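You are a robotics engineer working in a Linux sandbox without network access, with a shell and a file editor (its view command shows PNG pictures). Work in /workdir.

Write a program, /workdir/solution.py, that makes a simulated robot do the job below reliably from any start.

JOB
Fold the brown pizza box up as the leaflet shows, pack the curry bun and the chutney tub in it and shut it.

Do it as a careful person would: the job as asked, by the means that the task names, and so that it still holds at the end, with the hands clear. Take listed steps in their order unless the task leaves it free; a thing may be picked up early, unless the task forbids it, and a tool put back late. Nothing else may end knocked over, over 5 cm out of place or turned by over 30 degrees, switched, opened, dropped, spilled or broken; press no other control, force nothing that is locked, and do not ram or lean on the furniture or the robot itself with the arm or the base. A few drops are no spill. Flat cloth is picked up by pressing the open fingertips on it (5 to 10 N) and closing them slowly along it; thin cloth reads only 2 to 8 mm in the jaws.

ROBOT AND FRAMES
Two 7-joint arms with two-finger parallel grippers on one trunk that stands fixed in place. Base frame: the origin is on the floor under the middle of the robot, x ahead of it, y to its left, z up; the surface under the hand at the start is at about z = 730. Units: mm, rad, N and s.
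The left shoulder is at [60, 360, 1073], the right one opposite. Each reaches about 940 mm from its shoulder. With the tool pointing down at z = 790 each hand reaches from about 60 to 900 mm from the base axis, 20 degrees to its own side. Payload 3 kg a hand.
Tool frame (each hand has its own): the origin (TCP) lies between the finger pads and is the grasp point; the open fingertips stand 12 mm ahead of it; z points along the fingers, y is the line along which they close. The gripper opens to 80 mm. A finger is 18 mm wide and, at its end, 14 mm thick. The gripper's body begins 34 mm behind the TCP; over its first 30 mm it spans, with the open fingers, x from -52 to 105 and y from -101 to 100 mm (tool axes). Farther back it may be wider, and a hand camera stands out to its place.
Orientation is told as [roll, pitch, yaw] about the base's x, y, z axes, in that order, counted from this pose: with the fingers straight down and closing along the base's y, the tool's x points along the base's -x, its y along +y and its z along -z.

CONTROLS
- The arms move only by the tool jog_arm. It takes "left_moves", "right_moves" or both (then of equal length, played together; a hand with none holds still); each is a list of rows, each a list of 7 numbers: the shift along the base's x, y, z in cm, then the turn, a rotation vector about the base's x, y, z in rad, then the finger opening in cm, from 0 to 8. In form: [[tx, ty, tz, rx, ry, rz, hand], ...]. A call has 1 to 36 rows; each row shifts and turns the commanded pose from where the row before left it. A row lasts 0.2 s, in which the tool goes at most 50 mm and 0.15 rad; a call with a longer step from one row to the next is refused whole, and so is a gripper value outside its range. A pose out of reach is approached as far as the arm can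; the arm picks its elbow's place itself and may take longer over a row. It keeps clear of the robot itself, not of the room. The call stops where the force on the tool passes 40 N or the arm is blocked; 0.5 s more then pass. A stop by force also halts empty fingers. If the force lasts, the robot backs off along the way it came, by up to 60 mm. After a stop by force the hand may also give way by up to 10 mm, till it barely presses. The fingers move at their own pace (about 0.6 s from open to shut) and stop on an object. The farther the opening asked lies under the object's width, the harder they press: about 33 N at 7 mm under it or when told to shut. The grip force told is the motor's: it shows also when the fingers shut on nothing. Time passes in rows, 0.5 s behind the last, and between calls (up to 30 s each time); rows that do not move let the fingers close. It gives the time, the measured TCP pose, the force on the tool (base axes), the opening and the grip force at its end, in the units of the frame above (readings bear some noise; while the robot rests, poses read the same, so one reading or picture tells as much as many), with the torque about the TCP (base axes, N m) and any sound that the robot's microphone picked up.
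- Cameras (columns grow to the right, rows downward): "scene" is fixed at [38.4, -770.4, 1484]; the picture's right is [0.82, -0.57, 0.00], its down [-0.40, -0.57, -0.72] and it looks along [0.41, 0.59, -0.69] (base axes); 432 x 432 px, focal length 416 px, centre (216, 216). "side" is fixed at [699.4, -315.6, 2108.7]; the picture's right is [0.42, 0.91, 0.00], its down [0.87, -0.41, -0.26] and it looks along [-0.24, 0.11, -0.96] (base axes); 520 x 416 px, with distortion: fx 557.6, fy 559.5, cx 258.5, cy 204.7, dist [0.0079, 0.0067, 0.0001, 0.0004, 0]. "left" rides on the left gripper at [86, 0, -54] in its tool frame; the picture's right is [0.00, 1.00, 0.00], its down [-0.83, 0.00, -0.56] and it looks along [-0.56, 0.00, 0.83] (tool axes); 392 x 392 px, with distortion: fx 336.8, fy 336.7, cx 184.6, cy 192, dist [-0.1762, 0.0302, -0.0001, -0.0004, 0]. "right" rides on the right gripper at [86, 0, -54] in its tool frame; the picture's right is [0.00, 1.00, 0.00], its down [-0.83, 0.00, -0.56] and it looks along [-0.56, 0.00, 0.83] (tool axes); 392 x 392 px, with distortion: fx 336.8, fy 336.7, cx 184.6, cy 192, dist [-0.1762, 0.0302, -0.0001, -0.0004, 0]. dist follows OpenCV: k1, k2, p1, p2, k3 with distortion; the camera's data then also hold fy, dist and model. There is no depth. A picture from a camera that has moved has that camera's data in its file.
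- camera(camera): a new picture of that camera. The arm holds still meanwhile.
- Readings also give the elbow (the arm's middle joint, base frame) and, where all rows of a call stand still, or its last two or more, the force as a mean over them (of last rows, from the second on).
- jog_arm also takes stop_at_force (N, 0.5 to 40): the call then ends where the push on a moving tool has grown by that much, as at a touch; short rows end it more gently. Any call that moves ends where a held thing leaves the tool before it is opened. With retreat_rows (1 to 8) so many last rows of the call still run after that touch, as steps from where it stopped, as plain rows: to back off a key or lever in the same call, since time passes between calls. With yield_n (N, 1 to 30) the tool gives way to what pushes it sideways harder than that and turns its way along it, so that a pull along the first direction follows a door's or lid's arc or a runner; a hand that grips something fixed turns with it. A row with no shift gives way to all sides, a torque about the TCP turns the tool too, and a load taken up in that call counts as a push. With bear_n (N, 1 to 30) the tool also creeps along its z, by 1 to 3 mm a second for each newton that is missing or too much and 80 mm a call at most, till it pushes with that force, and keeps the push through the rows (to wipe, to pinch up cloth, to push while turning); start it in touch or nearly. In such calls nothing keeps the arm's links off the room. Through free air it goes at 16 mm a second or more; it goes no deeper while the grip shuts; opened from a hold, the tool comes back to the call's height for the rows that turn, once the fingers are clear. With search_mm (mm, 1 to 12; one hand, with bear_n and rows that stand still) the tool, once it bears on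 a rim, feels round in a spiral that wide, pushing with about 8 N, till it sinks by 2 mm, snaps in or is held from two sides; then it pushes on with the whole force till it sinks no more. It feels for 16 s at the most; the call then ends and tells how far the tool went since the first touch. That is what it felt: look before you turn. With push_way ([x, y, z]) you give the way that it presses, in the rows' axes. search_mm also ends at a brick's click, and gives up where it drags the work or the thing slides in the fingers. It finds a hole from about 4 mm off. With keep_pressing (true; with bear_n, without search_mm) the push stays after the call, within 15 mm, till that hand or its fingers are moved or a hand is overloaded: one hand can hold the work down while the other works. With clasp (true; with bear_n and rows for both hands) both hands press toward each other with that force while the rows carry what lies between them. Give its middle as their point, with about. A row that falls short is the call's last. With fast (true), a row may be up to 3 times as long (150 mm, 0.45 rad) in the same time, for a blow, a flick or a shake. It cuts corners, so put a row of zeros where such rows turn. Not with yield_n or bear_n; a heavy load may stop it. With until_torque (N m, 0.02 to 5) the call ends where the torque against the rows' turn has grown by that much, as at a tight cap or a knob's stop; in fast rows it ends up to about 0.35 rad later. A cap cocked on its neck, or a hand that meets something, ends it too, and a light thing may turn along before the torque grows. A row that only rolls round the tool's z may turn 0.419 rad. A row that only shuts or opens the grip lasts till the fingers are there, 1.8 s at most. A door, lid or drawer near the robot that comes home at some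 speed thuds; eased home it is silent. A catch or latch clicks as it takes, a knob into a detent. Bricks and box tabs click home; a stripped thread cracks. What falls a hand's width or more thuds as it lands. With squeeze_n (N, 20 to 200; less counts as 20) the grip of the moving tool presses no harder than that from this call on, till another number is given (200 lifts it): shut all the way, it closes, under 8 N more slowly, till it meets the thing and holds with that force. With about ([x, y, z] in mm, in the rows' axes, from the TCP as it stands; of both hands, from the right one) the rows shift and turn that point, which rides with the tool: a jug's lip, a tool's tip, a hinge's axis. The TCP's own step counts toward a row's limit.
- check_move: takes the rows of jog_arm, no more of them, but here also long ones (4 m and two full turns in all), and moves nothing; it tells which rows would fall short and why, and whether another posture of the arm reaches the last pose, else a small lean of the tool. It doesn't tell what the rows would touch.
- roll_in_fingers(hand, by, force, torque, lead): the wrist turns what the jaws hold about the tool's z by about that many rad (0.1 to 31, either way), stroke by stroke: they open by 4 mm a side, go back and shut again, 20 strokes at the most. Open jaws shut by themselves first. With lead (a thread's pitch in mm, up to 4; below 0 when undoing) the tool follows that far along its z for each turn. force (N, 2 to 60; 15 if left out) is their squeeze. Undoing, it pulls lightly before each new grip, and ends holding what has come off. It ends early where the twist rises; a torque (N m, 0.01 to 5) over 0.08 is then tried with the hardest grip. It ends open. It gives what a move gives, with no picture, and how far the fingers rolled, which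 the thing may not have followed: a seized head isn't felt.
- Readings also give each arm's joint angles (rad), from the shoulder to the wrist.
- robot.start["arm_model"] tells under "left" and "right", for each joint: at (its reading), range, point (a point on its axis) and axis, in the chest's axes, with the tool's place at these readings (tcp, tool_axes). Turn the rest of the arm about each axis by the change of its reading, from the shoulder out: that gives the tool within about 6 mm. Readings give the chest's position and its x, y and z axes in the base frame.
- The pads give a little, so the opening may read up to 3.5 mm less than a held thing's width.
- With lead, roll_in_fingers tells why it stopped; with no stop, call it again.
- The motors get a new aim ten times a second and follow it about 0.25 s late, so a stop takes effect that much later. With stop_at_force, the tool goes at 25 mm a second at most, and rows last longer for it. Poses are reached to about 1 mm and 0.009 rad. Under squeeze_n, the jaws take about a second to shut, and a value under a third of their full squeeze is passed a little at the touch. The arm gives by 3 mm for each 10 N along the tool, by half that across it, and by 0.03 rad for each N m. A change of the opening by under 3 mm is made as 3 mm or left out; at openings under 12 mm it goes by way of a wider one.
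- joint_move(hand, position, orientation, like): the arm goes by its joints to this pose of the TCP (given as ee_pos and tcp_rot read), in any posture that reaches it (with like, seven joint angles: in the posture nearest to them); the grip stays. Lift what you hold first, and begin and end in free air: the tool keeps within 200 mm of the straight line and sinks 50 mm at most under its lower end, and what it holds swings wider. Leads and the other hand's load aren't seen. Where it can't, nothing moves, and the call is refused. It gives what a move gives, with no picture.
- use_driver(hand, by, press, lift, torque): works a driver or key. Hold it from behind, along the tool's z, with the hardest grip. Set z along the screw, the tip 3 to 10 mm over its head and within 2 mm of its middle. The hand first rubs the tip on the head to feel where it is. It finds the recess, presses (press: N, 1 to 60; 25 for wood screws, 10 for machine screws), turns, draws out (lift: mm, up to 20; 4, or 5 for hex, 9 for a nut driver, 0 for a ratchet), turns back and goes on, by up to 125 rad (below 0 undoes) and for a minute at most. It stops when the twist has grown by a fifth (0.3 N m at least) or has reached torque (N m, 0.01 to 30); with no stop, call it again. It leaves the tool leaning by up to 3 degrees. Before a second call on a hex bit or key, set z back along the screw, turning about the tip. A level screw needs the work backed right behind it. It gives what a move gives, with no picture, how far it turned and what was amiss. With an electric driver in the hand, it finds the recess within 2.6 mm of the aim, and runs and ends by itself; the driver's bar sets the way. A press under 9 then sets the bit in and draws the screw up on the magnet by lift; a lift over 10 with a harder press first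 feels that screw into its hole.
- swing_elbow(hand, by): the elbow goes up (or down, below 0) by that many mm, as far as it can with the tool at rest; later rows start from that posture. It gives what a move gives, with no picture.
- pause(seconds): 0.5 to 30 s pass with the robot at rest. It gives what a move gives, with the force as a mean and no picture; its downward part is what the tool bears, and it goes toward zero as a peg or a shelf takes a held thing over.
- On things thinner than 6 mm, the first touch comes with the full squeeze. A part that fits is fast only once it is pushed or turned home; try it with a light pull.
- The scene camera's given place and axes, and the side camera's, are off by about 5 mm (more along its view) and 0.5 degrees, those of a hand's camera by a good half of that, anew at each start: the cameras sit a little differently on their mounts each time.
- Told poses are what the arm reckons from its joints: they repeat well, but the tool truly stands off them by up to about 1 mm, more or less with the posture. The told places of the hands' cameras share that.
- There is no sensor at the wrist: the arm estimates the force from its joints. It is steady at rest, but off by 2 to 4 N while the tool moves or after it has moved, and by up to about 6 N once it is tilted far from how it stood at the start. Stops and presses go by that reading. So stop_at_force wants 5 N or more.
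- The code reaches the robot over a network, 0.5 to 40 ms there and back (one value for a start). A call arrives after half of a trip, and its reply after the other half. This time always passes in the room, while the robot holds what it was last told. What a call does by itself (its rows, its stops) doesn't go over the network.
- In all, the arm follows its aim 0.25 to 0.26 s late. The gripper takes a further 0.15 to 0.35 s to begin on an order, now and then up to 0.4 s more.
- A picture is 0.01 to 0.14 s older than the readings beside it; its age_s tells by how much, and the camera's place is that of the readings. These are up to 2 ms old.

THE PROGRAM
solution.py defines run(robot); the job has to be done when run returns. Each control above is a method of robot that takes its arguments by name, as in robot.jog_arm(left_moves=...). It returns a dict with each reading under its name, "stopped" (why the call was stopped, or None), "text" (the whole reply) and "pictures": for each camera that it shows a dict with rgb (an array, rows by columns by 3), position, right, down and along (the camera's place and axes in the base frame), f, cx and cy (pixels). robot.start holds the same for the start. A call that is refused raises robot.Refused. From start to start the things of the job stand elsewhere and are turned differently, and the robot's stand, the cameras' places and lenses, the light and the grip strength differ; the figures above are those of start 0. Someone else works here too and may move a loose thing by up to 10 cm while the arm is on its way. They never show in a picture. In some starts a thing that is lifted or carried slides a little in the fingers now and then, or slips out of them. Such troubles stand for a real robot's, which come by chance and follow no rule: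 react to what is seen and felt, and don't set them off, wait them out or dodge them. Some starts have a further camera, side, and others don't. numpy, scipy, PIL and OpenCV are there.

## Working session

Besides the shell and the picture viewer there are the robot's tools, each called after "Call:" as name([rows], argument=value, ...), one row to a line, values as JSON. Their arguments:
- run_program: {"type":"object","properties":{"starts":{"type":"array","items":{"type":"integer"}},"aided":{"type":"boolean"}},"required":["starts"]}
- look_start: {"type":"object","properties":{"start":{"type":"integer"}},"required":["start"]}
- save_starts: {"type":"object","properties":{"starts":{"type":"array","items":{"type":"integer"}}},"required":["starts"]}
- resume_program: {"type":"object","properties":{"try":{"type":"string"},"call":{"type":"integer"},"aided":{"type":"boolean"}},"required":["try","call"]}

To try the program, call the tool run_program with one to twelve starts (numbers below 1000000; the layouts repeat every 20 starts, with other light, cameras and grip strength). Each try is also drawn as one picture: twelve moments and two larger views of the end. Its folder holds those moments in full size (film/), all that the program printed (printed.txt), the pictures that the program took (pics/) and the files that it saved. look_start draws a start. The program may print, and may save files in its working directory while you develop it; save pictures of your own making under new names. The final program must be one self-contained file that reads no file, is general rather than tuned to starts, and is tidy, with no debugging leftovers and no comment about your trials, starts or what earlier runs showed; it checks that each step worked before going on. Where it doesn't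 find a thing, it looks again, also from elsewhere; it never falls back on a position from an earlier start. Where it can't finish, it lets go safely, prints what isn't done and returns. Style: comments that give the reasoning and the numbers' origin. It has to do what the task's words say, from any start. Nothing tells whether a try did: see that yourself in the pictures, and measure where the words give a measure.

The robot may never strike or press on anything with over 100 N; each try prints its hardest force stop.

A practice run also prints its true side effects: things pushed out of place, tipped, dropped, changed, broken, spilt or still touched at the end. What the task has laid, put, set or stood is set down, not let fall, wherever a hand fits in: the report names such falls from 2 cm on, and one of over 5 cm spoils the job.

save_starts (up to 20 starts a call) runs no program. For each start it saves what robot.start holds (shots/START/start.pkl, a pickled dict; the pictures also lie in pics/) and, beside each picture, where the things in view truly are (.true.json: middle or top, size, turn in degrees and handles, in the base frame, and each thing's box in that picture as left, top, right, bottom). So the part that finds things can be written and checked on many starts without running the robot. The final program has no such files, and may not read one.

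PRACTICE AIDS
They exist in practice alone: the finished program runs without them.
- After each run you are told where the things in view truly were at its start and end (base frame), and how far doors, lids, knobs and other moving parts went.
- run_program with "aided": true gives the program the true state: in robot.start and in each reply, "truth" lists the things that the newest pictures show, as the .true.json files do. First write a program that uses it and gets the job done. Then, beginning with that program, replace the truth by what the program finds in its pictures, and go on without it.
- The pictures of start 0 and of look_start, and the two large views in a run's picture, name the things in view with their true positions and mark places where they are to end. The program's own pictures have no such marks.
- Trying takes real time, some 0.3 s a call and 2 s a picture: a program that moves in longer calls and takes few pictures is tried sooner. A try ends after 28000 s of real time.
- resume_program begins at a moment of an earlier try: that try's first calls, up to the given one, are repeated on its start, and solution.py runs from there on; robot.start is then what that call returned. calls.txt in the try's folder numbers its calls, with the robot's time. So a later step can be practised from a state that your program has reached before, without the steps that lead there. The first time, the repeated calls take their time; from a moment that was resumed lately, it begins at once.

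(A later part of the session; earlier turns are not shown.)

Call:
run_program(starts=[4,9,10,13], aided=true)

```text
start 4: the program ran to its end; ended at 244 s after 142 calls; force stops 0; side effects: none; picture: runs/084_start4/film.png
truly, at the start (base frame, mm): brown pizza box middle [441.0, -192.0, 731.0], turned 177.0 degrees; curry bun middle [603.0, 105.0, 757.0], turned 141.0 degrees; brown pizza box inside top [441.0, -194.0, 733.0], turned 177.0 degrees; chutney tub middle [672.0, 191.0, 756.0], turned 141.0 degrees; serving board middle [628.0, 136.0, 736.0], turned 141.0 degrees; pizza box leaflet middle [787.0, -308.0, 863.0], turned -98.0 degrees; brown pizza box left back ear middle [543.0, -310.0, 731.0], turned to 0.0 degrees (shut 90.0, open 0.0); brown pizza box left lid wing middle [528.0, -421.0, 731.0], turned to 0.0 degrees (shut 90.0, open 0.0); brown pizza box back wall middle [435.0, -305.0, 731.0], turned to -0.0 degrees (shut 90.0, open 0.0); brown pizza box lid middle [430.0, -413.0, 731.0], turned to 0.0 degrees (shut 90.0, open 0.0); brown pizza box left side middle [549.0, -198.0, 731.0], turned to 0.0 degrees (shut 90.0, open 0.0); brown pizza box inner wall middle [449.0, -30.0, 731.0], turned to 0.0 degrees (shut 90.0, open 0.0); brown pizza box left front ear middle [554.0, -82.0, 731.0], turned to -0.0 degrees (shut 90.0, open 0.0); brown pizza box wall top middle [448.0, -54.0, 731.0], turned to -0.0 degrees (shut 90.0, open 0.0); teal t-shirt middle [571.0, 490.0, 752.0], its own corners (two of the hem, then the upper outer ends) [[521.0, 467.0, 733.0], [576.0, 496.0, 732.0], [604.0, 428.0, 731.0], [528.0, 605.0, 731.0]], the middle of its top edge [617.0, 525.0, 732.0], 22% lying open; brown pizza box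 lid flap middle [424.0, -517.0, 731.0], turned to 0.0 degrees (shut 90.0, open 0.0)
truly, at the end (base frame, mm): brown pizza box middle [517.0, -214.0, 732.0], turned 162.0 degrees; curry bun middle [603.0, 105.0, 757.0], turned 141.0 degrees; brown pizza box inside top [516.0, -215.0, 733.0], turned 162.0 degrees; chutney tub middle [672.0, 191.0, 756.0], turned 141.0 degrees; brown pizza box lid middle [447.0, -424.0, 731.0], turned to 0.0 degrees (shut 90.0, open 0.0); brown pizza box back wall middle [481.0, -321.0, 732.0], turned to -0.0 degrees (shut 90.0, open 0.0); brown pizza box left lid wing middle [540.0, -457.0, 732.0], turned to 0.1 degrees (shut 90.0, open 0.0); brown pizza box right lid wing middle [357.0, -397.0, 743.0], turned to 45.1 degrees (shut 90.0, open 0.0); brown pizza box left back ear middle [583.0, -354.0, 733.0], turned to 0.2 degrees (shut 90.0, open 0.0); brown pizza box right front ear middle [450.0, -70.0, 732.0], turned to 0.0 degrees (shut 90.0, open 0.0); brown pizza box lid flap middle [414.0, -522.0, 732.0], turned to 0.6 degrees (shut 90.0, open 0.0); brown pizza box right back ear middle [379.0, -286.0, 732.0], turned to 0.1 degrees (shut 90.0, open 0.0); brown pizza box inner wall middle [568.0, -59.0, 732.0], turned to -0.0 degrees (shut 90.0, open 0.0); brown pizza box wall top middle [560.0, -82.0, 732.0], turned to -0.0 degrees (shut 90.0, open 0.0); serving board middle [628.0, 136.0, 736.0], turned 141.0 degrees; brown pizza box front wall middle [552.0, -106.0, 732.0], turned to 0.1 degrees (shut 90.0, open 0.0)
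truly, parts that move: brown pizza box left back ear turns from 90 (shut) to 0 (open) degrees: 0 at the start, 0 to 0.2 on the way, 0.2 at the end; brown pizza box left lid wing turns from 90 (shut) to 0 (open) degrees: 0 at the start, 0 to 2 on the way, 0.1 at the end; brown pizza box back wall turns from 90 (shut) to 0 (open) degrees: -0 at the start, -0.1 to 0.2 on the way, -0 at the end; brown pizza box lid turns from 90 (shut) to 0 (open) degrees: 0 at the start, -0.2 to 0.2 on the way, 0 at the end; brown pizza box left side turns from 90 (shut) to 0 (open) degrees: 0 at the start, 0 to 18.8 on the way, 3.6 at the end; brown pizza box inner wall turns from 90 (shut) to 0 (open) degrees: 0 at the start, 0 to 0 on the way, -0 at the end; brown pizza box left front ear turns from 90 (shut) to 0 (open) degrees: -0 at the start, -0 to -0 on the way, -0 at the end; brown pizza box wall top turns from 90 (shut) to 0 (open) degrees: -0 at the start, -0 to -0 on the way, -0 at the end
The box is folded, packed and shut.

start 9: the program ran to its end; ended at 305 s after 177 calls; force stops 0; side effects: none; picture: runs/084_start9/film.png
truly, at the start (base frame, mm): brown pizza box middle [463.0, -157.0, 731.0], turned 177.0 degrees; curry bun middle [523.0, 164.0, 757.0], turned -74.0 degrees; brown pizza box inside top [463.0, -158.0, 733.0], turned 177.0 degrees; chutney tub middle [418.0, 134.0, 756.0], turned -74.0 degrees; pizza box leaflet middle [732.0, -244.0, 863.0], turned -98.0 degrees; serving board middle [485.0, 153.0, 736.0], turned -74.0 degrees; brown pizza box left back ear middle [565.0, -275.0, 731.0], turned to 0.0 degrees (shut 90.0, open 0.0); brown pizza box left lid wing middle [550.0, -386.0, 731.0], turned to 0.0 degrees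 (shut 90.0, open 0.0); brown pizza box left side middle [571.0, -162.0, 731.0], turned to 0.0 degrees (shut 90.0, open 0.0); brown pizza box back wall middle [457.0, -270.0, 731.0], turned to -0.0 degrees (shut 90.0, open 0.0); brown pizza box lid middle [452.0, -378.0, 731.0], turned to 0.0 degrees (shut 90.0, open 0.0); brown pizza box inner wall middle [472.0, 6.0, 731.0], turned to 0.0 degrees (shut 90.0, open 0.0); brown pizza box wall top middle [470.0, -19.0, 731.0], turned to 0.0 degrees (shut 90.0, open 0.0); brown pizza box left front ear middle [577.0, -47.0, 731.0], turned to -0.0 degrees (shut 90.0, open 0.0); teal t-shirt middle [521.0, 540.0, 752.0], its own corners (two of the hem, then the upper outer ends) [[471.0, 517.0, 733.0], [526.0, 546.0, 732.0], [554.0, 478.0, 731.0], [478.0, 655.0, 731.0]], the middle of its top edge [567.0, 575.0, 732.0], 22% lying open; brown pizza box lid flap middle [446.0, -481.0, 731.0], turned to 0.0 degrees (shut 90.0, open 0.0)
truly, at the end (base frame, mm): brown pizza box middle [511.0, -169.0, 732.0], turned 168.0 degrees; curry bun middle [523.0, 164.0, 757.0], turned -74.0 degrees; brown pizza box inside top [510.0, -171.0, 733.0], turned 168.0 degrees; chutney tub middle [418.0, 134.0, 756.0], turned -74.0 degrees; brown pizza box left lid wing middle [539.0, -405.0, 748.0], turned to 103.5 degrees (shut 90.0, open 0.0); brown pizza box lid middle [464.0, -385.0, 731.0], turned to 0.0 degrees (shut 90.0, open 0.0); serving board middle [485.0, 153.0, 736.0], turned -74.0 degrees; brown pizza box lid flap middle [442.0, -486.0, 732.0], turned to 0.3 degrees (shut 90.0, open 0.0); brown pizza box right front ear middle [430.0, -33.0, 732.0], turned to 0.0 degrees (shut 90.0, open 0.0); brown pizza box inner wall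 middle [545.0, -10.0, 732.0], turned to 0.0 degrees (shut 90.0, open 0.0); brown pizza box right lid wing middle [367.0, -367.0, 732.0], turned to 1.5 degrees (shut 90.0, open 0.0); brown pizza box wall top middle [540.0, -34.0, 731.0], turned to 0.0 degrees (shut 90.0, open 0.0); brown pizza box back wall middle [487.0, -280.0, 732.0], turned to -0.0 degrees (shut 90.0, open 0.0); brown pizza box left back ear middle [585.0, -300.0, 747.0], turned to 0.2 degrees (shut 90.0, open 0.0); brown pizza box front wall middle [535.0, -58.0, 731.0], turned to -0.0 degrees (shut 90.0, open 0.0); brown pizza box right back ear middle [381.0, -256.0, 732.0], turned to 0.1 degrees (shut 90.0, open 0.0)
truly, parts that move: brown pizza box left back ear turns from 90 (shut) to 0 (open) degrees: 0 at the start, 0 to 0.3 on the way, 0.2 at the end; brown pizza box left lid wing turns from 90 (shut) to 0 (open) degrees: 0 at the start, 0 to 172 on the way, 103.5 at the end; brown pizza box left side turns from 90 (shut) to 0 (open) degrees: 0 at the start, 0 to 95.1 on the way, 47 at the end; brown pizza box back wall turns from 90 (shut) to 0 (open) degrees: -0 at the start, -0.1 to 0.2 on the way, -0 at the end; brown pizza box lid turns from 90 (shut) to 0 (open) degrees: 0 at the start, -0.2 to 0.1 on the way, 0 at the end; brown pizza box inner wall turns from 90 (shut) to 0 (open) degrees: 0 at the start, 0 to 0 on the way, 0 at the end; brown pizza box wall top turns from 90 (shut) to 0 (open) degrees: 0 at the start, 0 to 0 on the way, 0 at the end; brown pizza box left front ear turns from 90 (shut) to 0 (open) degrees: -0 at the start, -0 to -0 on the way, -0 at the end
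The box is folded, packed and shut.

start 10: the program ran to its end; ended at 277 s after 131 calls; force stops 2, the hardest at 40 N; side effects: bun board was pushed out of place; picture: runs/084_start10/film.png
truly, at the start (base frame, mm): brown pizza box middle [353.0, -227.0, 731.0], turned -177.0 degrees; curry bun middle [443.0, 68.0, 757.0], turned -122.0 degrees; brown pizza box inside top [353.0, -229.0, 733.0], turned -177.0 degrees; chutney tub middle [349.0, 126.0, 756.0], turned -122.0 degrees; brown pizza box left lid wing middle [464.0, -445.0, 731.0], turned to 0.0 degrees (shut 90.0, open 0.0); brown pizza box left back ear middle [467.0, -333.0, 731.0], turned to 0.0 degrees (shut 90.0, open 0.0); serving board middle [409.0, 89.0, 736.0], turned -122.0 degrees; pizza box leaflet middle [675.0, -271.0, 863.0], turned -92.0 degrees; brown pizza box lid middle [365.0, -448.0, 731.0], turned to 0.0 degrees (shut 90.0, open 0.0); brown pizza box back wall middle [359.0, -340.0, 731.0], turned to -0.0 degrees (shut 90.0, open 0.0); brown pizza box left side middle [461.0, -221.0, 731.0], turned to 0.0 degrees (shut 90.0, open 0.0); brown pizza box lid flap middle [371.0, -551.0, 731.0], turned to 0.0 degrees (shut 90.0, open 0.0); brown pizza box right lid wing middle [267.0, -456.0, 731.0], turned to 0.0 degrees (shut 90.0, open 0.0); brown pizza box left front ear middle [454.0, -106.0, 731.0], turned to -0.0 degrees (shut 90.0, open 0.0); brown pizza box right back ear middle [251.0, -346.0, 731.0], turned to 0.0 degrees (shut 90.0, open 0.0); brown pizza box inner wall middle [344.0, -65.0, 731.0], turned to 0.0 degrees (shut 90.0, open 0.0)
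truly, at the end (base frame, mm): brown pizza box middle [466.0, -105.0, 732.0], turned 176.0 degrees; curry bun middle [463.0, 139.0, 757.0], turned -96.0 degrees; brown pizza box inside top [466.0, -107.0, 733.0], turned 176.0 degrees; chutney tub middle [356.0, 145.0, 756.0], turned -89.0 degrees; brown pizza box inner wall middle [477.0, 57.0, 732.0], turned to 0.4 degrees (shut 90.0, open 0.0); brown pizza box left lid wing middle [530.0, -334.0, 748.0], turned to 101.7 degrees (shut 90.0, open 0.0); brown pizza box wall top middle [475.0, 33.0, 732.0], turned to 0.6 degrees (shut 90.0, open 0.0); brown pizza box right front ear middle [381.0, 16.0, 752.0], turned to -0.0 degrees (shut 90.0, open 0.0); brown pizza box lid flap middle [445.0, -429.0, 732.0], turned to 0.3 degrees (shut 90.0, open 0.0); brown pizza box front wall middle [474.0, 8.0, 732.0], turned to 0.4 degrees (shut 90.0, open 0.0); brown pizza box left front ear middle [567.0, 4.0, 752.0], turned to 0.2 degrees (shut 90.0, open 0.0); brown pizza box lid middle [452.0, -326.0, 731.0], turned to 0.0 degrees (shut 90.0, open 0.0); serving board middle [425.0, 146.0, 736.0], turned -90.0 degrees; brown pizza box right lid wing middle [354.0, -322.0, 732.0], turned to 1.4 degrees (shut 90.0, open 0.0); brown pizza box right side middle [374.0, -99.0, 752.0], turned to 73.3 degrees (shut 90.0, open 0.0); brown pizza box left back ear middle [552.0, -223.0, 752.0], turned to 0.1 degrees (shut 90.0, open 0.0)
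truly, parts that move: brown pizza box left lid wing turns from 90 (shut) to 0 (open) degrees: 0 at the start, 0 to 169.1 on the way, 101.7 at the end; brown pizza box left back ear turns from 90 (shut) to 0 (open) degrees: 0 at the start, 0 to 0.2 on the way, 0.1 at the end; brown pizza box lid turns from 90 (shut) to 0 (open) degrees: 0 at the start, -0.3 to 0.1 on the way, 0 at the end; brown pizza box back wall turns from 90 (shut) to 0 (open) degrees: -0 at the start, -0.2 to 0.3 on the way, -0.1 at the end; brown pizza box left side turns from 90 (shut) to 0 (open) degrees: 0 at the start, 0 to 119.8 on the way, 70.7 at the end; brown pizza box lid flap turns from 90 (shut) to 0 (open) degrees: 0 at the start, 0 to 0.3 on the way, 0.3 at the end; brown pizza box right lid wing turns from 90 (shut) to 0 (open) degrees: 0 at the start, 0 to 1.4 on the way, 1.4 at the end; brown pizza box left front ear turns from 90 (shut) to 0 (open) degrees: -0 at the start, -0 to 0.2 on the way, 0.2 at the end
The box is folded, packed and shut.

start 13: the program ran to its end; ended at 257 s after 134 calls; force stops 1, the hardest at 40 N; side effects: none; picture: runs/084_start13/film.png
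truly, at the start (base frame, mm): brown pizza box middle [510.0, -41.0, 731.0], turned 143.0 degrees; curry bun middle [637.0, 252.0, 757.0], turned -70.0 degrees; brown pizza box inside top [509.0, -42.0, 733.0], turned 143.0 degrees; chutney tub middle [533.0, 215.0, 756.0], turned -70.0 degrees; brown pizza box left side middle [596.0, -106.0, 731.0], turned to 0.0 degrees (shut 90.0, open 0.0); brown pizza box left back ear middle [527.0, -196.0, 731.0], turned to 0.0 degrees (shut 90.0, open 0.0); pizza box leaflet middle [807.0, -156.0, 863.0], turned -87.0 degrees; brown pizza box left front ear middle [666.0, -15.0, 731.0], turned to -0.0 degrees (shut 90.0, open 0.0); brown pizza box back wall middle [441.0, -131.0, 731.0], turned to -0.0 degrees (shut 90.0, open 0.0); serving board middle [599.0, 238.0, 736.0], turned -70.0 degrees; brown pizza box front wall middle [579.0, 49.0, 731.0], turned to -0.0 degrees (shut 90.0, open 0.0); brown pizza box wall top middle [594.0, 69.0, 731.0], turned to -0.0 degrees (shut 90.0, open 0.0); brown pizza box right side middle [424.0, 25.0, 731.0], turned to 0.0 degrees (shut 90.0, open 0.0); brown pizza box inner wall middle [609.0, 88.0, 731.0], turned to 0.0 degrees (shut 90.0, open 0.0); brown pizza box left lid wing middle [452.0, -279.0, 731.0], turned to 0.0 degrees (shut 90.0, open 0.0); brown pizza box right back ear middle [356.0, -65.0, 731.0], turned to 0.0 degrees (shut 90.0, open 0.0)
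truly, at the end (base frame, mm): brown pizza box middle [527.0, -50.0, 732.0], turned 140.0 degrees; curry bun middle [637.0, 252.0, 757.0], turned -70.0 degrees; brown pizza box inside top [526.0, -51.0, 733.0], turned 140.0 degrees; chutney tub middle [533.0, 215.0, 756.0], turned -70.0 degrees; brown pizza box right front ear middle [520.0, 108.0, 732.0], turned to 0.0 degrees (shut 90.0, open 0.0); brown pizza box lid flap middle [325.0, -287.0, 748.0], turned to 74.7 degrees (shut 90.0, open 0.0); brown pizza box right side middle [445.0, 21.0, 732.0], turned to 0.1 degrees (shut 90.0, open 0.0); brown pizza box front wall middle [601.0, 37.0, 732.0], turned to 0.0 degrees (shut 90.0, open 0.0); brown pizza box wall top middle [617.0, 56.0, 732.0], turned to -0.0 degrees (shut 90.0, open 0.0); brown pizza box inner wall middle [633.0, 74.0, 732.0], turned to -0.0 degrees (shut 90.0, open 0.0); brown pizza box left lid wing middle [457.0, -284.0, 732.0], turned to 0.4 degrees (shut 90.0, open 0.0); serving board middle [599.0, 238.0, 736.0], turned -70.0 degrees; brown pizza box left front ear middle [674.0, -23.0, 752.0], turned to -0.0 degrees (shut 90.0, open 0.0); brown pizza box lid middle [384.0, -218.0, 731.0], turned to 0.0 degrees (shut 90.0, open 0.0); brown pizza box left side middle [599.0, -111.0, 752.0], turned to 68.7 degrees (shut 90.0, open 0.0); brown pizza box right back ear middle [372.0, -65.0, 732.0], turned to 0.3 degrees (shut 90.0, open 0.0)
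truly, parts that move: brown pizza box left side turns from 90 (shut) to 0 (open) degrees: 0 at the start, 0 to 116.7 on the way, 68.7 at the end; brown pizza box left back ear turns from 90 (shut) to 0 (open) degrees: 0 at the start, 0 to 0.2 on the way, 0.2 at the end; brown pizza box left front ear turns from 90 (shut) to 0 (open) degrees: -0 at the start, -0 to -0 on the way, -0 at the end; brown pizza box back wall turns from 90 (shut) to 0 (open) degrees: -0 at the start, -0.2 to 0.3 on the way, -0 at the end; brown pizza box front wall turns from 90 (shut) to 0 (open) degrees: -0 at the start, -0 to 0.2 on the way, 0 at the end; brown pizza box wall top turns from 90 (shut) to 0 (open) degrees: -0 at the start, -0 to -0 on the way, -0 at the end; brown pizza box right side turns from 90 (shut) to 0 (open) degrees: 0 at the start, 0 to 0.2 on the way, 0.1 at the end; brown pizza box inner wall turns from 90 (shut) to 0 (open) degrees: 0 at the start, 0 to 0 on the way, -0 at the end
A hand could not draw back: right hand out of reach, approached as far as the arm can: row 1 (row 1: joint 6, 7 at its end (1 is at the shoulder); short by 7.0 mm and 0.0 rad)
A hand could not draw back: right hand out of reach, approached as far as the arm can: row 1 (row 1: joint 6, 7 at its end (1 is at the shoulder); short by 11.0 mm and 0.0 rad)
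A hand could not draw back: right hand out of reach, approached as far as the arm can: row 2 (row 2: joint 6, 7 at its end (1 is at the shoulder); short by 13.0 mm and 0.017 rad)
A hand could not draw back: right hand out of reach, approached as far as the arm can: row 2 (row 2: joint 6, 7 at its end (1 is at the shoulder); short by 11.0 mm and 0.0 rad)
Could not flap: right hand out of reach, approached as far as the arm can: row 1 (row 1: joint 6, 7 at its end (1 is at the shoulder); short by 29.0 mm and 0.0 rad)
Could not flap: right hand out of reach, approached as far as the arm can: row 1 (row 1: joint 6, 7 at its end (1 is at the shoulder); short by 26.0 mm and 0.0 rad)
Could not flap: right hand out of reach, approached as far as the arm can: row 1 (row 1: joint 6, 7 at its end (1 is at the shoulder); short by 26.0 mm and 0.0 rad)
Could not flap: right hand out of reach, approached as far as the arm can: row 1 (row 1: joint 6, 7 at its end (1 is at the shoulder); short by 23.0 mm and 0.0 rad)
Not done: flap
```

```bash
cd /workdir; cat > sm <<'EOF'
#!/bin/bash
# sm run [regex]: one short line a step
for d in $(ls -d /workdir/runs/$1*); do echo "--- $(basename $d)"; /workdir/lg $(basename $d) "^==|@@|!!|STOP|SHORT|REFUSED|click|thud${2:+|$2}" 400 | sed -E 's/stopped in //; s/the force on the tool passed its limit at/F/; s/\(the readings.*//; s/ [LR]\([-0-9. ]+\) F\([-0-9 ]+\)//g; s/short by.*//; s/ elbows.*//; s/ g80.[0-9]\/[0-9.]+N//; s/hand out of reach, approached as far as the arm can//; s/ 73[12] / /g; s/\/0>/>/g' | cut -c1-${3:-100} | tr '\n' ';' | sed 's/;==/\n==/g'; echo; done
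EOF
chmod +x sm; ./sm 084 "(drag_up|bend).*[=<]"
```

```text
--- 084_start10
== setup t=0
== near side t=10;[13] drag_up box<355 -228 3>;[15] drag_up Rs=41 box<359 -228 2>;[16] drag_up Rs=15;[20] bend Rs=123;[22] bend Rs=74
== move t=61
== far side t=81;[42] drag_up box<448 -100 1>;[43] drag_up Ls=11;[48] bend Ls=119;[50] bend Ls=71
== near wing t=133;[55] descend leaf<684 -273 863 -91> STOP row 5 (right hand): F 40 N ;!! row 5 (right hand): F 40 N 
== far wing t=147;[70] drag_up leaf<705 -271 863 -87>;[71] drag_up box<452 -103 0>;[73] drag_up box<454 -104 -1>;[80] drag_up box<457 -106 -2>;[82] drag_up Lw=2 box<459 -107 -3>;[88] drag_up box<461 -109 -4>;[90] drag_up Lw=50;[91] drag_up Lw=20;[95] bend Lw=168;[97] bend Lw=102
== flap t=230;[110] drag_up box<466 -104 -4>;[125] drag_up STOP row 7 (right hand): F 40 N ;!! row 7 (right hand): F 40 N ;
--- 084_start13
== setup t=0
== near side t=11;[14] drag_up box<513 -42 -38>;[16] drag_up box<515 -43 -39> STOP row 5 (right hand): F 40 N ;!! row 5 (right hand): F 40 N 
== move t=38;!! the side is not between the jaws
== far side t=54;[41] drag_up box<514 -41 -38>;[43] drag_up box<512 -40 -37>;[49] drag_up Ls=2;[50] drag_up box<511 -38 -36>;[51] drag_up Ls=47;[52] drag_up Ls=19;[56] bend Ls=117;[58] bend Ls=69
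== near wing t=121;[68] drag_up box<516 -44 -37>;[70] drag_up box<523 -48 -39>;[79] drag_up Rw=38 box<528 -52 -40>;[80] drag_up Rw=14;[84] bend Rw=167;[86] bend Rw=101
== far wing t=190;[91] descend SHORT row 1 (row 1: the arm would meet the other arm; ;!! left : row 1 (row 1: the arm would meet the other arm; 
== flap t=202;[106] drag_up box<529 -49 -40>;[108] drag_up fl=49;[109] drag_up fl=20;[114] bend fl=144;[115] bend fl=75;[118] fold_flap SHORT row 5 (row 5: joint 6, 7 at its end (1 is at the shoulder); ;!! right : row 5 (row 5: joint 6, 7 at its end (1 is at the shoulder); ;[119] lift SHORT row 1 (row 1: joint 6, 7 at its end (1 is at the shoulder); ;[120] lift SHORT row 1 (row 1: joint 6, 7 at its end (1 is at the shoulder); ;[121] lift SHORT row 2 (row 2: joint 6, 7 at its end (1 is at the shoulder); ;[122] lift SHORT row 2 (row 2: joint 6, 7 at its end (1 is at the shoulder); ;[123] go_home SHORT row 1 (row 1: joint 6, 7 at its end (1 is at the shoulder); ;!! flap Failed('right : row 1 (row 1: joint 6, 7 at its end (1 is at the shoulder); ;[126] go_home SHORT row 1 (row 1: joint 6, 7 at its end (1 is at the shoulder); ;[129] go_home SHORT row 1 (row 1: joint 6, 7 at its end (1 is at the shoulder); ;[132] go_home SHORT row 1 (row 1: joint 6, 7 at its end (1 is at the shoulder); ;
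--- 084_start4
== setup t=0
== near side t=10;[12] descend SHORT row 5 (row 5: the arm would meet the other arm; ;!! left : row 5 (row 5: the arm would meet the other arm; 
== move t=29;!! the side is not between the jaws
== far side t=46;[38] drag_up box<438 -192 -2>;[39] drag_up Ls=19 SHORT row 5 (row 5: the arm would meet the other arm; ;!! left : row 5 (row 5: the arm would meet the other arm; 
== near wing t=73;[55] drag_up box<441 -195 -1>;[56] drag_up g79.9/1.0N box<444 -195 -2>;[57] drag_up Rw=27 box<454 -195 -3>;[58] drag_up Rw=7;[63] bend Rw=87 box<460 -195 -4> SHORT row 14 (row 14: the arm is stretched; ;!! left : row 14 (row 14: the arm is stretched; 
== far wing t=114;[80] drag_up box<483 -200 -6>;[82] drag_up box<486 -201 -7>;[90] drag_up box<488 -202 -9>;[91] drag_up box<491 -203 -9>;[98] drag_up box<493 -204 -11>;[99] drag_up box<497 -206 -11>;[106] drag_up box<499 -207 -13>;[107] drag_up box<501 -207 -13>;[114] drag_up box<503 -208 -14>;[116] drag_up box<509 -211 -16>;[122] drag_up box<511 -212 -17>;[124] drag_up box<515 -214 -19>;!! its edge does not come off the table
== flap t=228;[136] descend SHORT row 3 (row 3: the arm is stretched; ;!! left : row 3 (row 3: the arm is stretched; ;
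--- 084_start9
== setup t=0
== near side t=9;[12] descend SHORT row 5 (row 5: the arm would meet the other arm; ;!! left : row 5 (row 5: the arm would meet the other arm; 
== move t=26;!! the side is not between the jaws
== far side t=42;[38] drag_up box<461 -157 -2>;[39] drag_up Ls=9;[44] bend Ls=95 SHORT row 21 (row 21: the arm would meet the other arm; ;!! left : row 21 (row 21: the arm would meet the other arm; 
== near wing t=79;[60] drag_up box<440 -166 5>;[61] drag_up box<443 -166 5>;[62] drag_up box<452 -165 4>;[69] drag_up box<454 -165 3>;[71] drag_up box<464 -164 2>;[79] drag_up box<471 -163 0>;[87] drag_up box<479 -162 -2>;[95] drag_up box<487 -162 -3>;[104] drag_up box<494 -162 -4>;[107] look_from SHORT row 3 (row 3: the arm would meet the other arm; ;!! left : row 3 (row 3: the arm would meet the other arm; 
== far wing t=178;[124] drag_up box<493 -164 -6>;[126] drag_up box<495 -165 -7>;[132] drag_up box<497 -166 -8>;[134] drag_up box<500 -168 -9>;[141] drag_up box<502 -169 -10>;[148] drag_up box<506 -172 -12>;[156] drag_up box<508 -174 -13>;[158] drag_up Lw=10;[164] bend Lw=172;[166] bend Lw=104
== flap t=290;[171] descend SHORT row 3 (row 3: the arm is stretched; ;!! left : row 3 (row 3: the arm is stretched; ;
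```

```bash
cd /workdir; ls; wc -l src/*; cat mk; cat lg; cat sm
```

```text
dev
lg
mk
pics
pv
runs
shots
sm
solution.py
src
start0
tmp
   57 src/a_head.py
  111 src/b_box.py
  253 src/c_sight.py
   58 src/c_things.py
  148 src/d_hands.py
  641 src/e_job.py
 1268 total
#!/usr/bin/env python3
"""mk final | mk [trust=1] [until=word] [tries=n] [run=057_start4 after=word] [extra=file]"""
import sys, glob, pickle, base64, os
os.chdir('/workdir')
src = ''.join(open(f).read() for f in sorted(glob.glob('src/*.py')))
if sys.argv[1:] != ['final']:
    o = dict(a.split('=') for a in sys.argv[1:])
    src += open('dev/wrap.py').read() + f"TRUST = {o.get('trust', 0)}; UNTIL = {o.get('until', '').replace('_', ' ')!r}; TRIES = {o.get('tries', 0)}\n"
    if 'run' in o:
        d = sorted(glob.glob(f"runs/{o['run']}*"))[0]; f, = glob.glob(f"{d}/state_*{o['after']}*.pkl"); b = open(f, 'rb').read()
        print('resume', d[5:], 'call', pickle.loads(b)['n'])
        src += f'STATE = _pickle.loads(_b64.b64decode({base64.b64encode(b)!r}))\n'
    else: src += 'STATE = None\n'
    src += open('dev/devjob.py').read()
    if 'extra' in o: src += open(o['extra']).read()
open('solution.py', 'w').write(src); compile(src, 'solution.py', 'exec')
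#!/bin/bash
# lg run [pattern]: the log without picture lines and without the resting other hand
d=/workdir/runs/$1; [ -d $d ] || d=$(ls -d /workdir/runs/$1* | tail -1); grep -v " cam " $d/log.txt | grep -E "${2:-.}" | cut -c1-${3:-200}; grep -A12 Traceback $d/printed.txt; true
#!/bin/bash
# sm run [regex]: one short line a step
for d in $(ls -d /workdir/runs/$1*); do echo "--- $(basename $d)"; /workdir/lg $(basename $d) "^==|@@|!!|STOP|SHORT|REFUSED|click|thud${2:+|$2}" 400 | sed -E 's/stopped in //; s/the force on the tool passed its limit at/F/; s/\(the readings.*//; s/ [LR]\([-0-9. ]+\) F\([-0-9 ]+\)//g; s/short by.*//; s/ elbows.*//; s/ g80.[0-9]\/[0-9.]+N//; s/hand out of reach, approached as far as the arm can//; s/ 73[12] / /g; s/\/0>/>/g' | cut -c1-${3:-100} | tr '\n' ';' | sed 's/;==/\n==/g'; echo; done
```

```bash
cd /workdir; cat src/a_head.py src/b_box.py
```

```text
import math

import cv2
import numpy as np
from scipy.optimize import least_squares
from scipy.spatial.transform import Rotation

TABLE_Z = 730.0        # told by the task
TIP_AHEAD = 12.0       # the fingertips stand this far ahead of the TCP
OPEN = 80.0            # widest opening of the jaws
FINGER_THICK = 14.0    # along the closing line
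FINGER_WIDE = 18.0     # across it
LEFT, RIGHT = 'left', 'right'
OTHER = {LEFT: RIGHT, RIGHT: LEFT}
LOST = 'left the tool'  # words of the stop for a lost load


class Failed(Exception):
    """A step did not come off."""


def cos_sin(degrees):
    return math.cos(math.radians(degrees)), math.sin(math.radians(degrees))


def turn_x(degrees):
    c, s = cos_sin(degrees)
    return np.array([[1, 0, 0], [0, c, -s], [0, s, c]])


def turn_y(degrees):
    c, s = cos_sin(degrees)
    return np.array([[c, 0, s], [0, 1, 0], [-s, 0, c]])


def turn_z(degrees):
    c, s = cos_sin(degrees)
    return np.array([[c, -s, 0], [s, c, 0], [0, 0, 1]])


def vec(*numbers):
    return np.array(numbers, float)


def unit(vectors):
    return vectors / np.linalg.norm(vectors, axis=-1, keepdims=True)


# Tool axes with the fingers straight down. Turned by a quarter, with its camera toward its own
# shoulder's side, a hand takes only 52 mm of room toward the other one, and its jaws close along u.
DOWN = np.diag([-1.0, 1.0, -1.0])
ACROSS = {LEFT: turn_z(-90) @ DOWN, RIGHT: turn_z(90) @ DOWN}


def leaning(hand, degrees):
    """The hand across, with its wrist tipped away from the other arm."""
    return turn_x(degrees if hand == RIGHT else -degrees) @ ACROSS[hand]


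# --------------------------------------------------------------------------------------- the box
# Box frame: the origin is on the table under the middle of the base, v points to the front wall,
# u to the side that is farther from the robot, w up. Sizes are measured on the flat blank.

CARD = 3.0                      # thickness; the creases turn about the middle of it
BASE_U, BASE_V = 86.4, 91.6     # creases round the base
SIDE_V, SIDE_DEEP = 88.0, 43.4  # half length and depth of a side; the ears hang on its ends
FRONT_EDGE_V = 183.0            # free edge of front wall, wall top and inner wall
LID_V, FLAP_V = -134.6, -307.5  # creases at the two ends of the lid
WING_U, WING_DEEP = 81.8, 35.2
FLAP_DEEP = 34.7
WALL_TOP = 46.6                 # height of the folded front wall
FAR, NEAR = 1, -1               # sign of u
FRONT, BACK = 1, -1             # sign of v


class Panel:
    """A flat convex piece of the blank. Its first two corners lie on the crease to its parent."""

    def __init__(self, parent, corners):
        self.parent = parent
        corners = np.array(corners, float)
        edges = np.roll(corners, -1, axis=0) - corners
        normals = unit(edges) @ [[0, -1], [1, 0]]
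        normals *= np.sign((corners[0] - corners.mean(axis=0)) @ normals[0])
        self.corners, self.normals, self.limits = corners, normals, (corners * normals).sum(axis=1)
        self.pivot = vec(*corners[0], CARD / 2)
        self.axis = np.cross([*-normals[0], 0], [0, 0, 1])
        spots = [(corner + edge * part, normal)
                 for corner, edge, normal, length in zip(corners, edges, normals, np.linalg.norm(edges, axis=1))
                 for part in np.arange(2.5, length - 2, 3) / length]
        self.rim, self.outward = (np.array(column) for column in zip(*spots))


def _panels():
    def strip(u0, v0, u1, v1):
        return [(-u0, v0), (u0, v0), (u1, v1), (-u1, v1)]

    panels = {'base': Panel(None, strip(BASE_U, -BASE_V, BASE_U, BASE_V)),
              'front wall': Panel('base', strip(87.8, BASE_V, 87.8, 134.7)),
              'wall top': Panel('front wall', strip(85.5, 134.7, 85.5, 141.6)),
              'inner wall': Panel('wall top', strip(84.3, 141.6, 81.4, FRONT_EDGE_V)),
              'back wall': Panel('base', strip(87.8, -BASE_V, 87.8, LID_V)),
              'lid': Panel('back wall', strip(82.4, LID_V, 82.4, FLAP_V)),
              'flap': Panel('lid', strip(77.2, FLAP_V, 65.2, FLAP_V - FLAP_DEEP))}
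    side, wing = BASE_U + SIDE_DEEP, WING_U + WING_DEEP
    for sign in (FAR, NEAR):
        def mirrored(*corners):
            return [(sign * u, v) for u, v in corners]

        panels['side', sign] = Panel('base', mirrored(
            (BASE_U, -SIDE_V), (BASE_U, SIDE_V), (side, SIDE_V), (side, -SIDE_V)))
        panels['tab', sign] = Panel('inner wall', mirrored(
            (32, FRONT_EDGE_V), (64, FRONT_EDGE_V), (63, 185.9), (33, 185.9)))
        panels['wing', sign] = Panel('lid', mirrored(
            (WING_U, -301.6), (WING_U, -139.8), (94.5, -144.9), (105, -156), (wing, -178), (wing, -287.2)))
        for end, tip in ((FRONT, 144.7), (BACK, 138.6)):
            panels['ear', sign, end] = Panel(('side', sign), mirrored(
                (89.3, end * SIDE_V), (127.8, end * SIDE_V), (127.8, end * (tip - 20)), (117.8, end * tip),
                (89.3, end * tip)))
    return panels


PANELS = _panels()


class Box:
    """Where the box lies ('x', 'y', 'yaw') and how far each panel is folded up, in degrees."""

    PLACE = ('x', 'y', 'yaw')

    def __init__(self, values=()):
        self.values = {**dict.fromkeys((*self.PLACE, *PANELS), 0.0), **dict(values)}

    def __getitem__(self, name):
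        return self.values[name]

    def but(self, changes):
        return Box({**self.values, **dict(changes)})

    @property
    def place(self):
        return vec(*(self[name] for name in self.PLACE))

    def frames(self):
        """For each panel the turn and shift that take it from the flat blank to the base frame."""
        frames = {'base': (turn_z(self['yaw']), vec(self['x'], self['y'], TABLE_Z))}
        for name, panel in PANELS.items():
            if panel.parent:
                turn, shift = frames[panel.parent]
                fold = cv2.Rodrigues(panel.axis * math.radians(self[name]))[0]
                frames[name] = turn @ fold, shift + turn @ (panel.pivot - fold @ panel.pivot)
        return frames

    def faces(self, eye):
        """For each panel: its frame, the eye in that frame and the height of the face seen from there."""
        for name, (turn, shift) in self.frames().items():
            own_eye = turn.T @ (eye - shift)
            yield name, turn, shift, own_eye, CARD * (own_eye[2] > CARD / 2)

    def covers(self, eye, rays):
        """Which of the rays meet a face of the card."""
        hit = np.zeros(len(rays), bool)
        for name, turn, _, own_eye, height in self.faces(eye):
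            own_rays = rays @ turn
            reach = (height - own_eye[2]) / (own_rays[:, 2] + 1e-12)
            spots = own_eye[:2] + reach[:, None] * own_rays[:, :2]
            hit |= (reach > 0) & (spots @ PANELS[name].normals.T <= PANELS[name].limits).all(axis=1)
        return hit
```

```bash
cd /workdir; cat src/d_hands.py
```

```text
# ---------------------------------------------------------------------------------------- moving

class Hands:
    """Moves the hands. Places are those of the fingertips' middle, in the frame last set."""

    # Joint angles. The left elbow is swung out by 35 degrees, which keeps the wrists apart; the right one stays
    # over its shoulder, since the room's wall may be near.
    POSTURE = {LEFT: [-0.28, 0.68, 1.15, 2.13, -0.83, 0.89, -0.2],
               RIGHT: [0.3, -0.2, -0.4, 2.3, -0.2, 0.9, -1.4]}
    SHOULDER = {LEFT: vec(60, 360), RIGHT: vec(60, -360)}
    ROWS_A_CALL = 36
    ROW_TURN = 0.13        # rad, under the 0.15 allowed

    def __init__(self, robot):
        self.robot = robot
        self.reading = robot.start
        self.aim = {hand: self.pose(hand) for hand in (LEFT, RIGHT)}
        self.grip = {LEFT: OPEN, RIGHT: OPEN}
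        self.clicks = 0
        self.set_frame(0, 0, 0)

    def set_frame(self, x, y, yaw):
        self.origin, self.axes = vec(x, y, TABLE_Z), turn_z(yaw)

    def pose(self, hand):
        """Measured TCP and tool axes in the base frame."""
        turn = Rotation.from_euler('xyz', self.reading[hand + '_tcp_rot']).as_matrix()
        return vec(*self.reading[hand + '_ee_pos']), turn @ DOWN

    def _tip_of(self, tcp, tool):
        return self.axes.T @ (tcp + TIP_AHEAD * tool[:, 2] - self.origin)

    def tip(self, hand):
        return self._tip_of(*self.pose(hand))

    def aimed_tip(self, hand):
        return self._tip_of(*self.aim[hand])

    def aimed_tool(self, hand):
        return self.axes.T @ self.aim[hand][1]

    def force(self, hand):
        return self.axes.T @ vec(*self.reading[hand + '_contact_force'])

    def opening(self, hand):
        return self.reading[hand + '_opening']

    def grip_force(self, hand):
        return self.reading[hand + '_grip_force']

    def reachable(self, hand, tip, spare=0):
        """The nearest place at that height which the arm reaches with the fingers down. The higher the
        hand, the sooner the elbow is fully bent; with some mm to spare it is not driven toward the other arm."""
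        away = (self.origin + self.axes @ vec(*tip))[:2] - self.SHOULDER[hand]
        distance = np.linalg.norm(away)
        change = np.clip(distance, np.interp(tip[2], (10, 75, 170), (245, 305, 320)) + spare, 795) - distance
        return vec(*tip) + self.axes.T @ vec(*unit(away), 0) * change

    def _placed(self, tip, tool):
        tool = self.axes @ tool
        return self.origin + self.axes @ vec(*tip) - TIP_AHEAD * tool[:, 2], tool

    def _rows(self, hand, stops, tool, grip, step, least=1):
        """Rows through the stops: each a place, or a pair of a place and tool axes. grip may be one for each."""
        tool = self.aimed_tool(hand) if tool is None else tool
        grip = self.grip[hand] if grip is None else grip
        rows, (tcp, axes) = [], self.aim[hand]
        for stop, opening in zip(stops, np.broadcast_to(grip, len(stops))):
            to_tcp, to_axes = self._placed(*stop) if len(stop) == 2 else self._placed(stop, tool)
            shift, turn = to_tcp - tcp, Rotation.from_matrix(to_axes @ axes.T).as_rotvec()
            count = max(least, math.ceil(np.linalg.norm(shift) / step), math.ceil(np.linalg.norm(turn) / self.ROW_TURN))
            rows += [[float(n) for n in (*shift / count / 10, *turn / count, opening / 10)]] * count
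            tcp, axes = to_tcp, to_axes
        return rows

    def _play(self, rows, **options):
        length = max(map(len, rows.values()))
        rows = {hand: own + [[0.0] * 6 + own[-1][6:]] * (length - len(own)) for hand, own in rows.items()}
        for first in range(0, length, self.ROWS_A_CALL):
            part = {hand: own[first:first + self.ROWS_A_CALL] for hand, own in rows.items()}
            self.reading = self.robot.jog_arm(**{hand + '_moves': own for hand, own in part.items()}, **options)
            self.clicks += self.reading['text'].count('click')
            for hand, own in part.items():
                tcp, axes = self.aim[hand]
                for row in own:
                    tcp, axes = tcp + 10 * vec(*row[:3]), Rotation.from_rotvec(row[3:6]).as_matrix() @ axes
                self.aim[hand], self.grip[hand] = (tcp, axes), 10 * own[-1][6]
            short = [f'{key}: {text}' for key, text in self.reading.items() if 'out of reach' in key]
            if self.reading['stopped'] or short:
                self.aim = {hand: self.pose(hand) for hand in self.aim}
                raise Failed(short[0] if short else self.reading['stopped'])

    def go(self, hand, *stops, tool=None, grip=None, step=40, **options):
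        """Through the stops, at most step mm a row."""
        self._play({hand: self._rows(hand, stops, tool, grip, step)}, **options)

    def fly(self, hand, *stops, **options):
        """A move that ends in free air. The arm settles about 1 mm off its aim; taking the measured
        pose as the aim makes the next move correct that."""
        self.go(hand, *stops, **options)
        self.aim[hand] = self.pose(hand)

    def fly_together(self, stops, grip=OPEN, step=40):
        """Each hand to its stop, in step with the other, so that they keep their distance on the way."""
        count = max(len(self._rows(hand, [stop], None, grip, step)) for hand, stop in stops.items())
        self._play({hand: self._rows(hand, [stop], None, grip, step, count) for hand, stop in stops.items()})
        self.aim.update({hand: self.pose(hand) for hand in stops})

    def shift(self, hand, *by, **options):
        self.go(hand, self.aimed_tip(hand) + by, **options)

    def jaws(self, hand, grip, rows=3, **options):
        """A light touch that ends while the jaws move stops the call as a lost load; they go on regardless."""
        try:
            self.go(hand, *[self.aimed_tip(hand)] * rows, grip=grip, **options)
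        except Failed as trouble:
            if LOST not in str(trouble):
                raise

    def press(self, hand, force):
        """From a light touch, bears down till the hand pushes with that force. Gives the force reached."""
        for _ in range(4):
            missing = force - self.force(hand)[2]
            if missing > 2:
                self.shift(hand, 0, 0, -missing / 3.3, step=2)      # the arm gives 3 mm or more for 10 N
        return self.force(hand)[2]

    def touch_down(self, hand):
        """Lowers the hand slowly till it meets something; gives the fingertips' height there."""
        try:
            self.shift(hand, 0, 0, -4 - self.tip(hand)[2], step=2.5, stop_at_force=6)
        except Failed:
            pass
        return self.tip(hand)[2]

    def wait(self, seconds):
        self.reading = self.robot.pause(seconds=seconds)

    def take_posture(self, hand, tip, tool):
        tcp, axes = self._placed(tip, tool)
        angles = Rotation.from_matrix(axes @ DOWN.T).as_euler('xyz')
        self.reading = self.robot.joint_move(hand=hand, position=tcp.tolist(), orientation=angles.tolist(),
                                             like=self.POSTURE[hand])
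        self.aim[hand] = self.pose(hand)
        if self.reading['stopped']:
            raise Failed(self.reading['stopped'])
```

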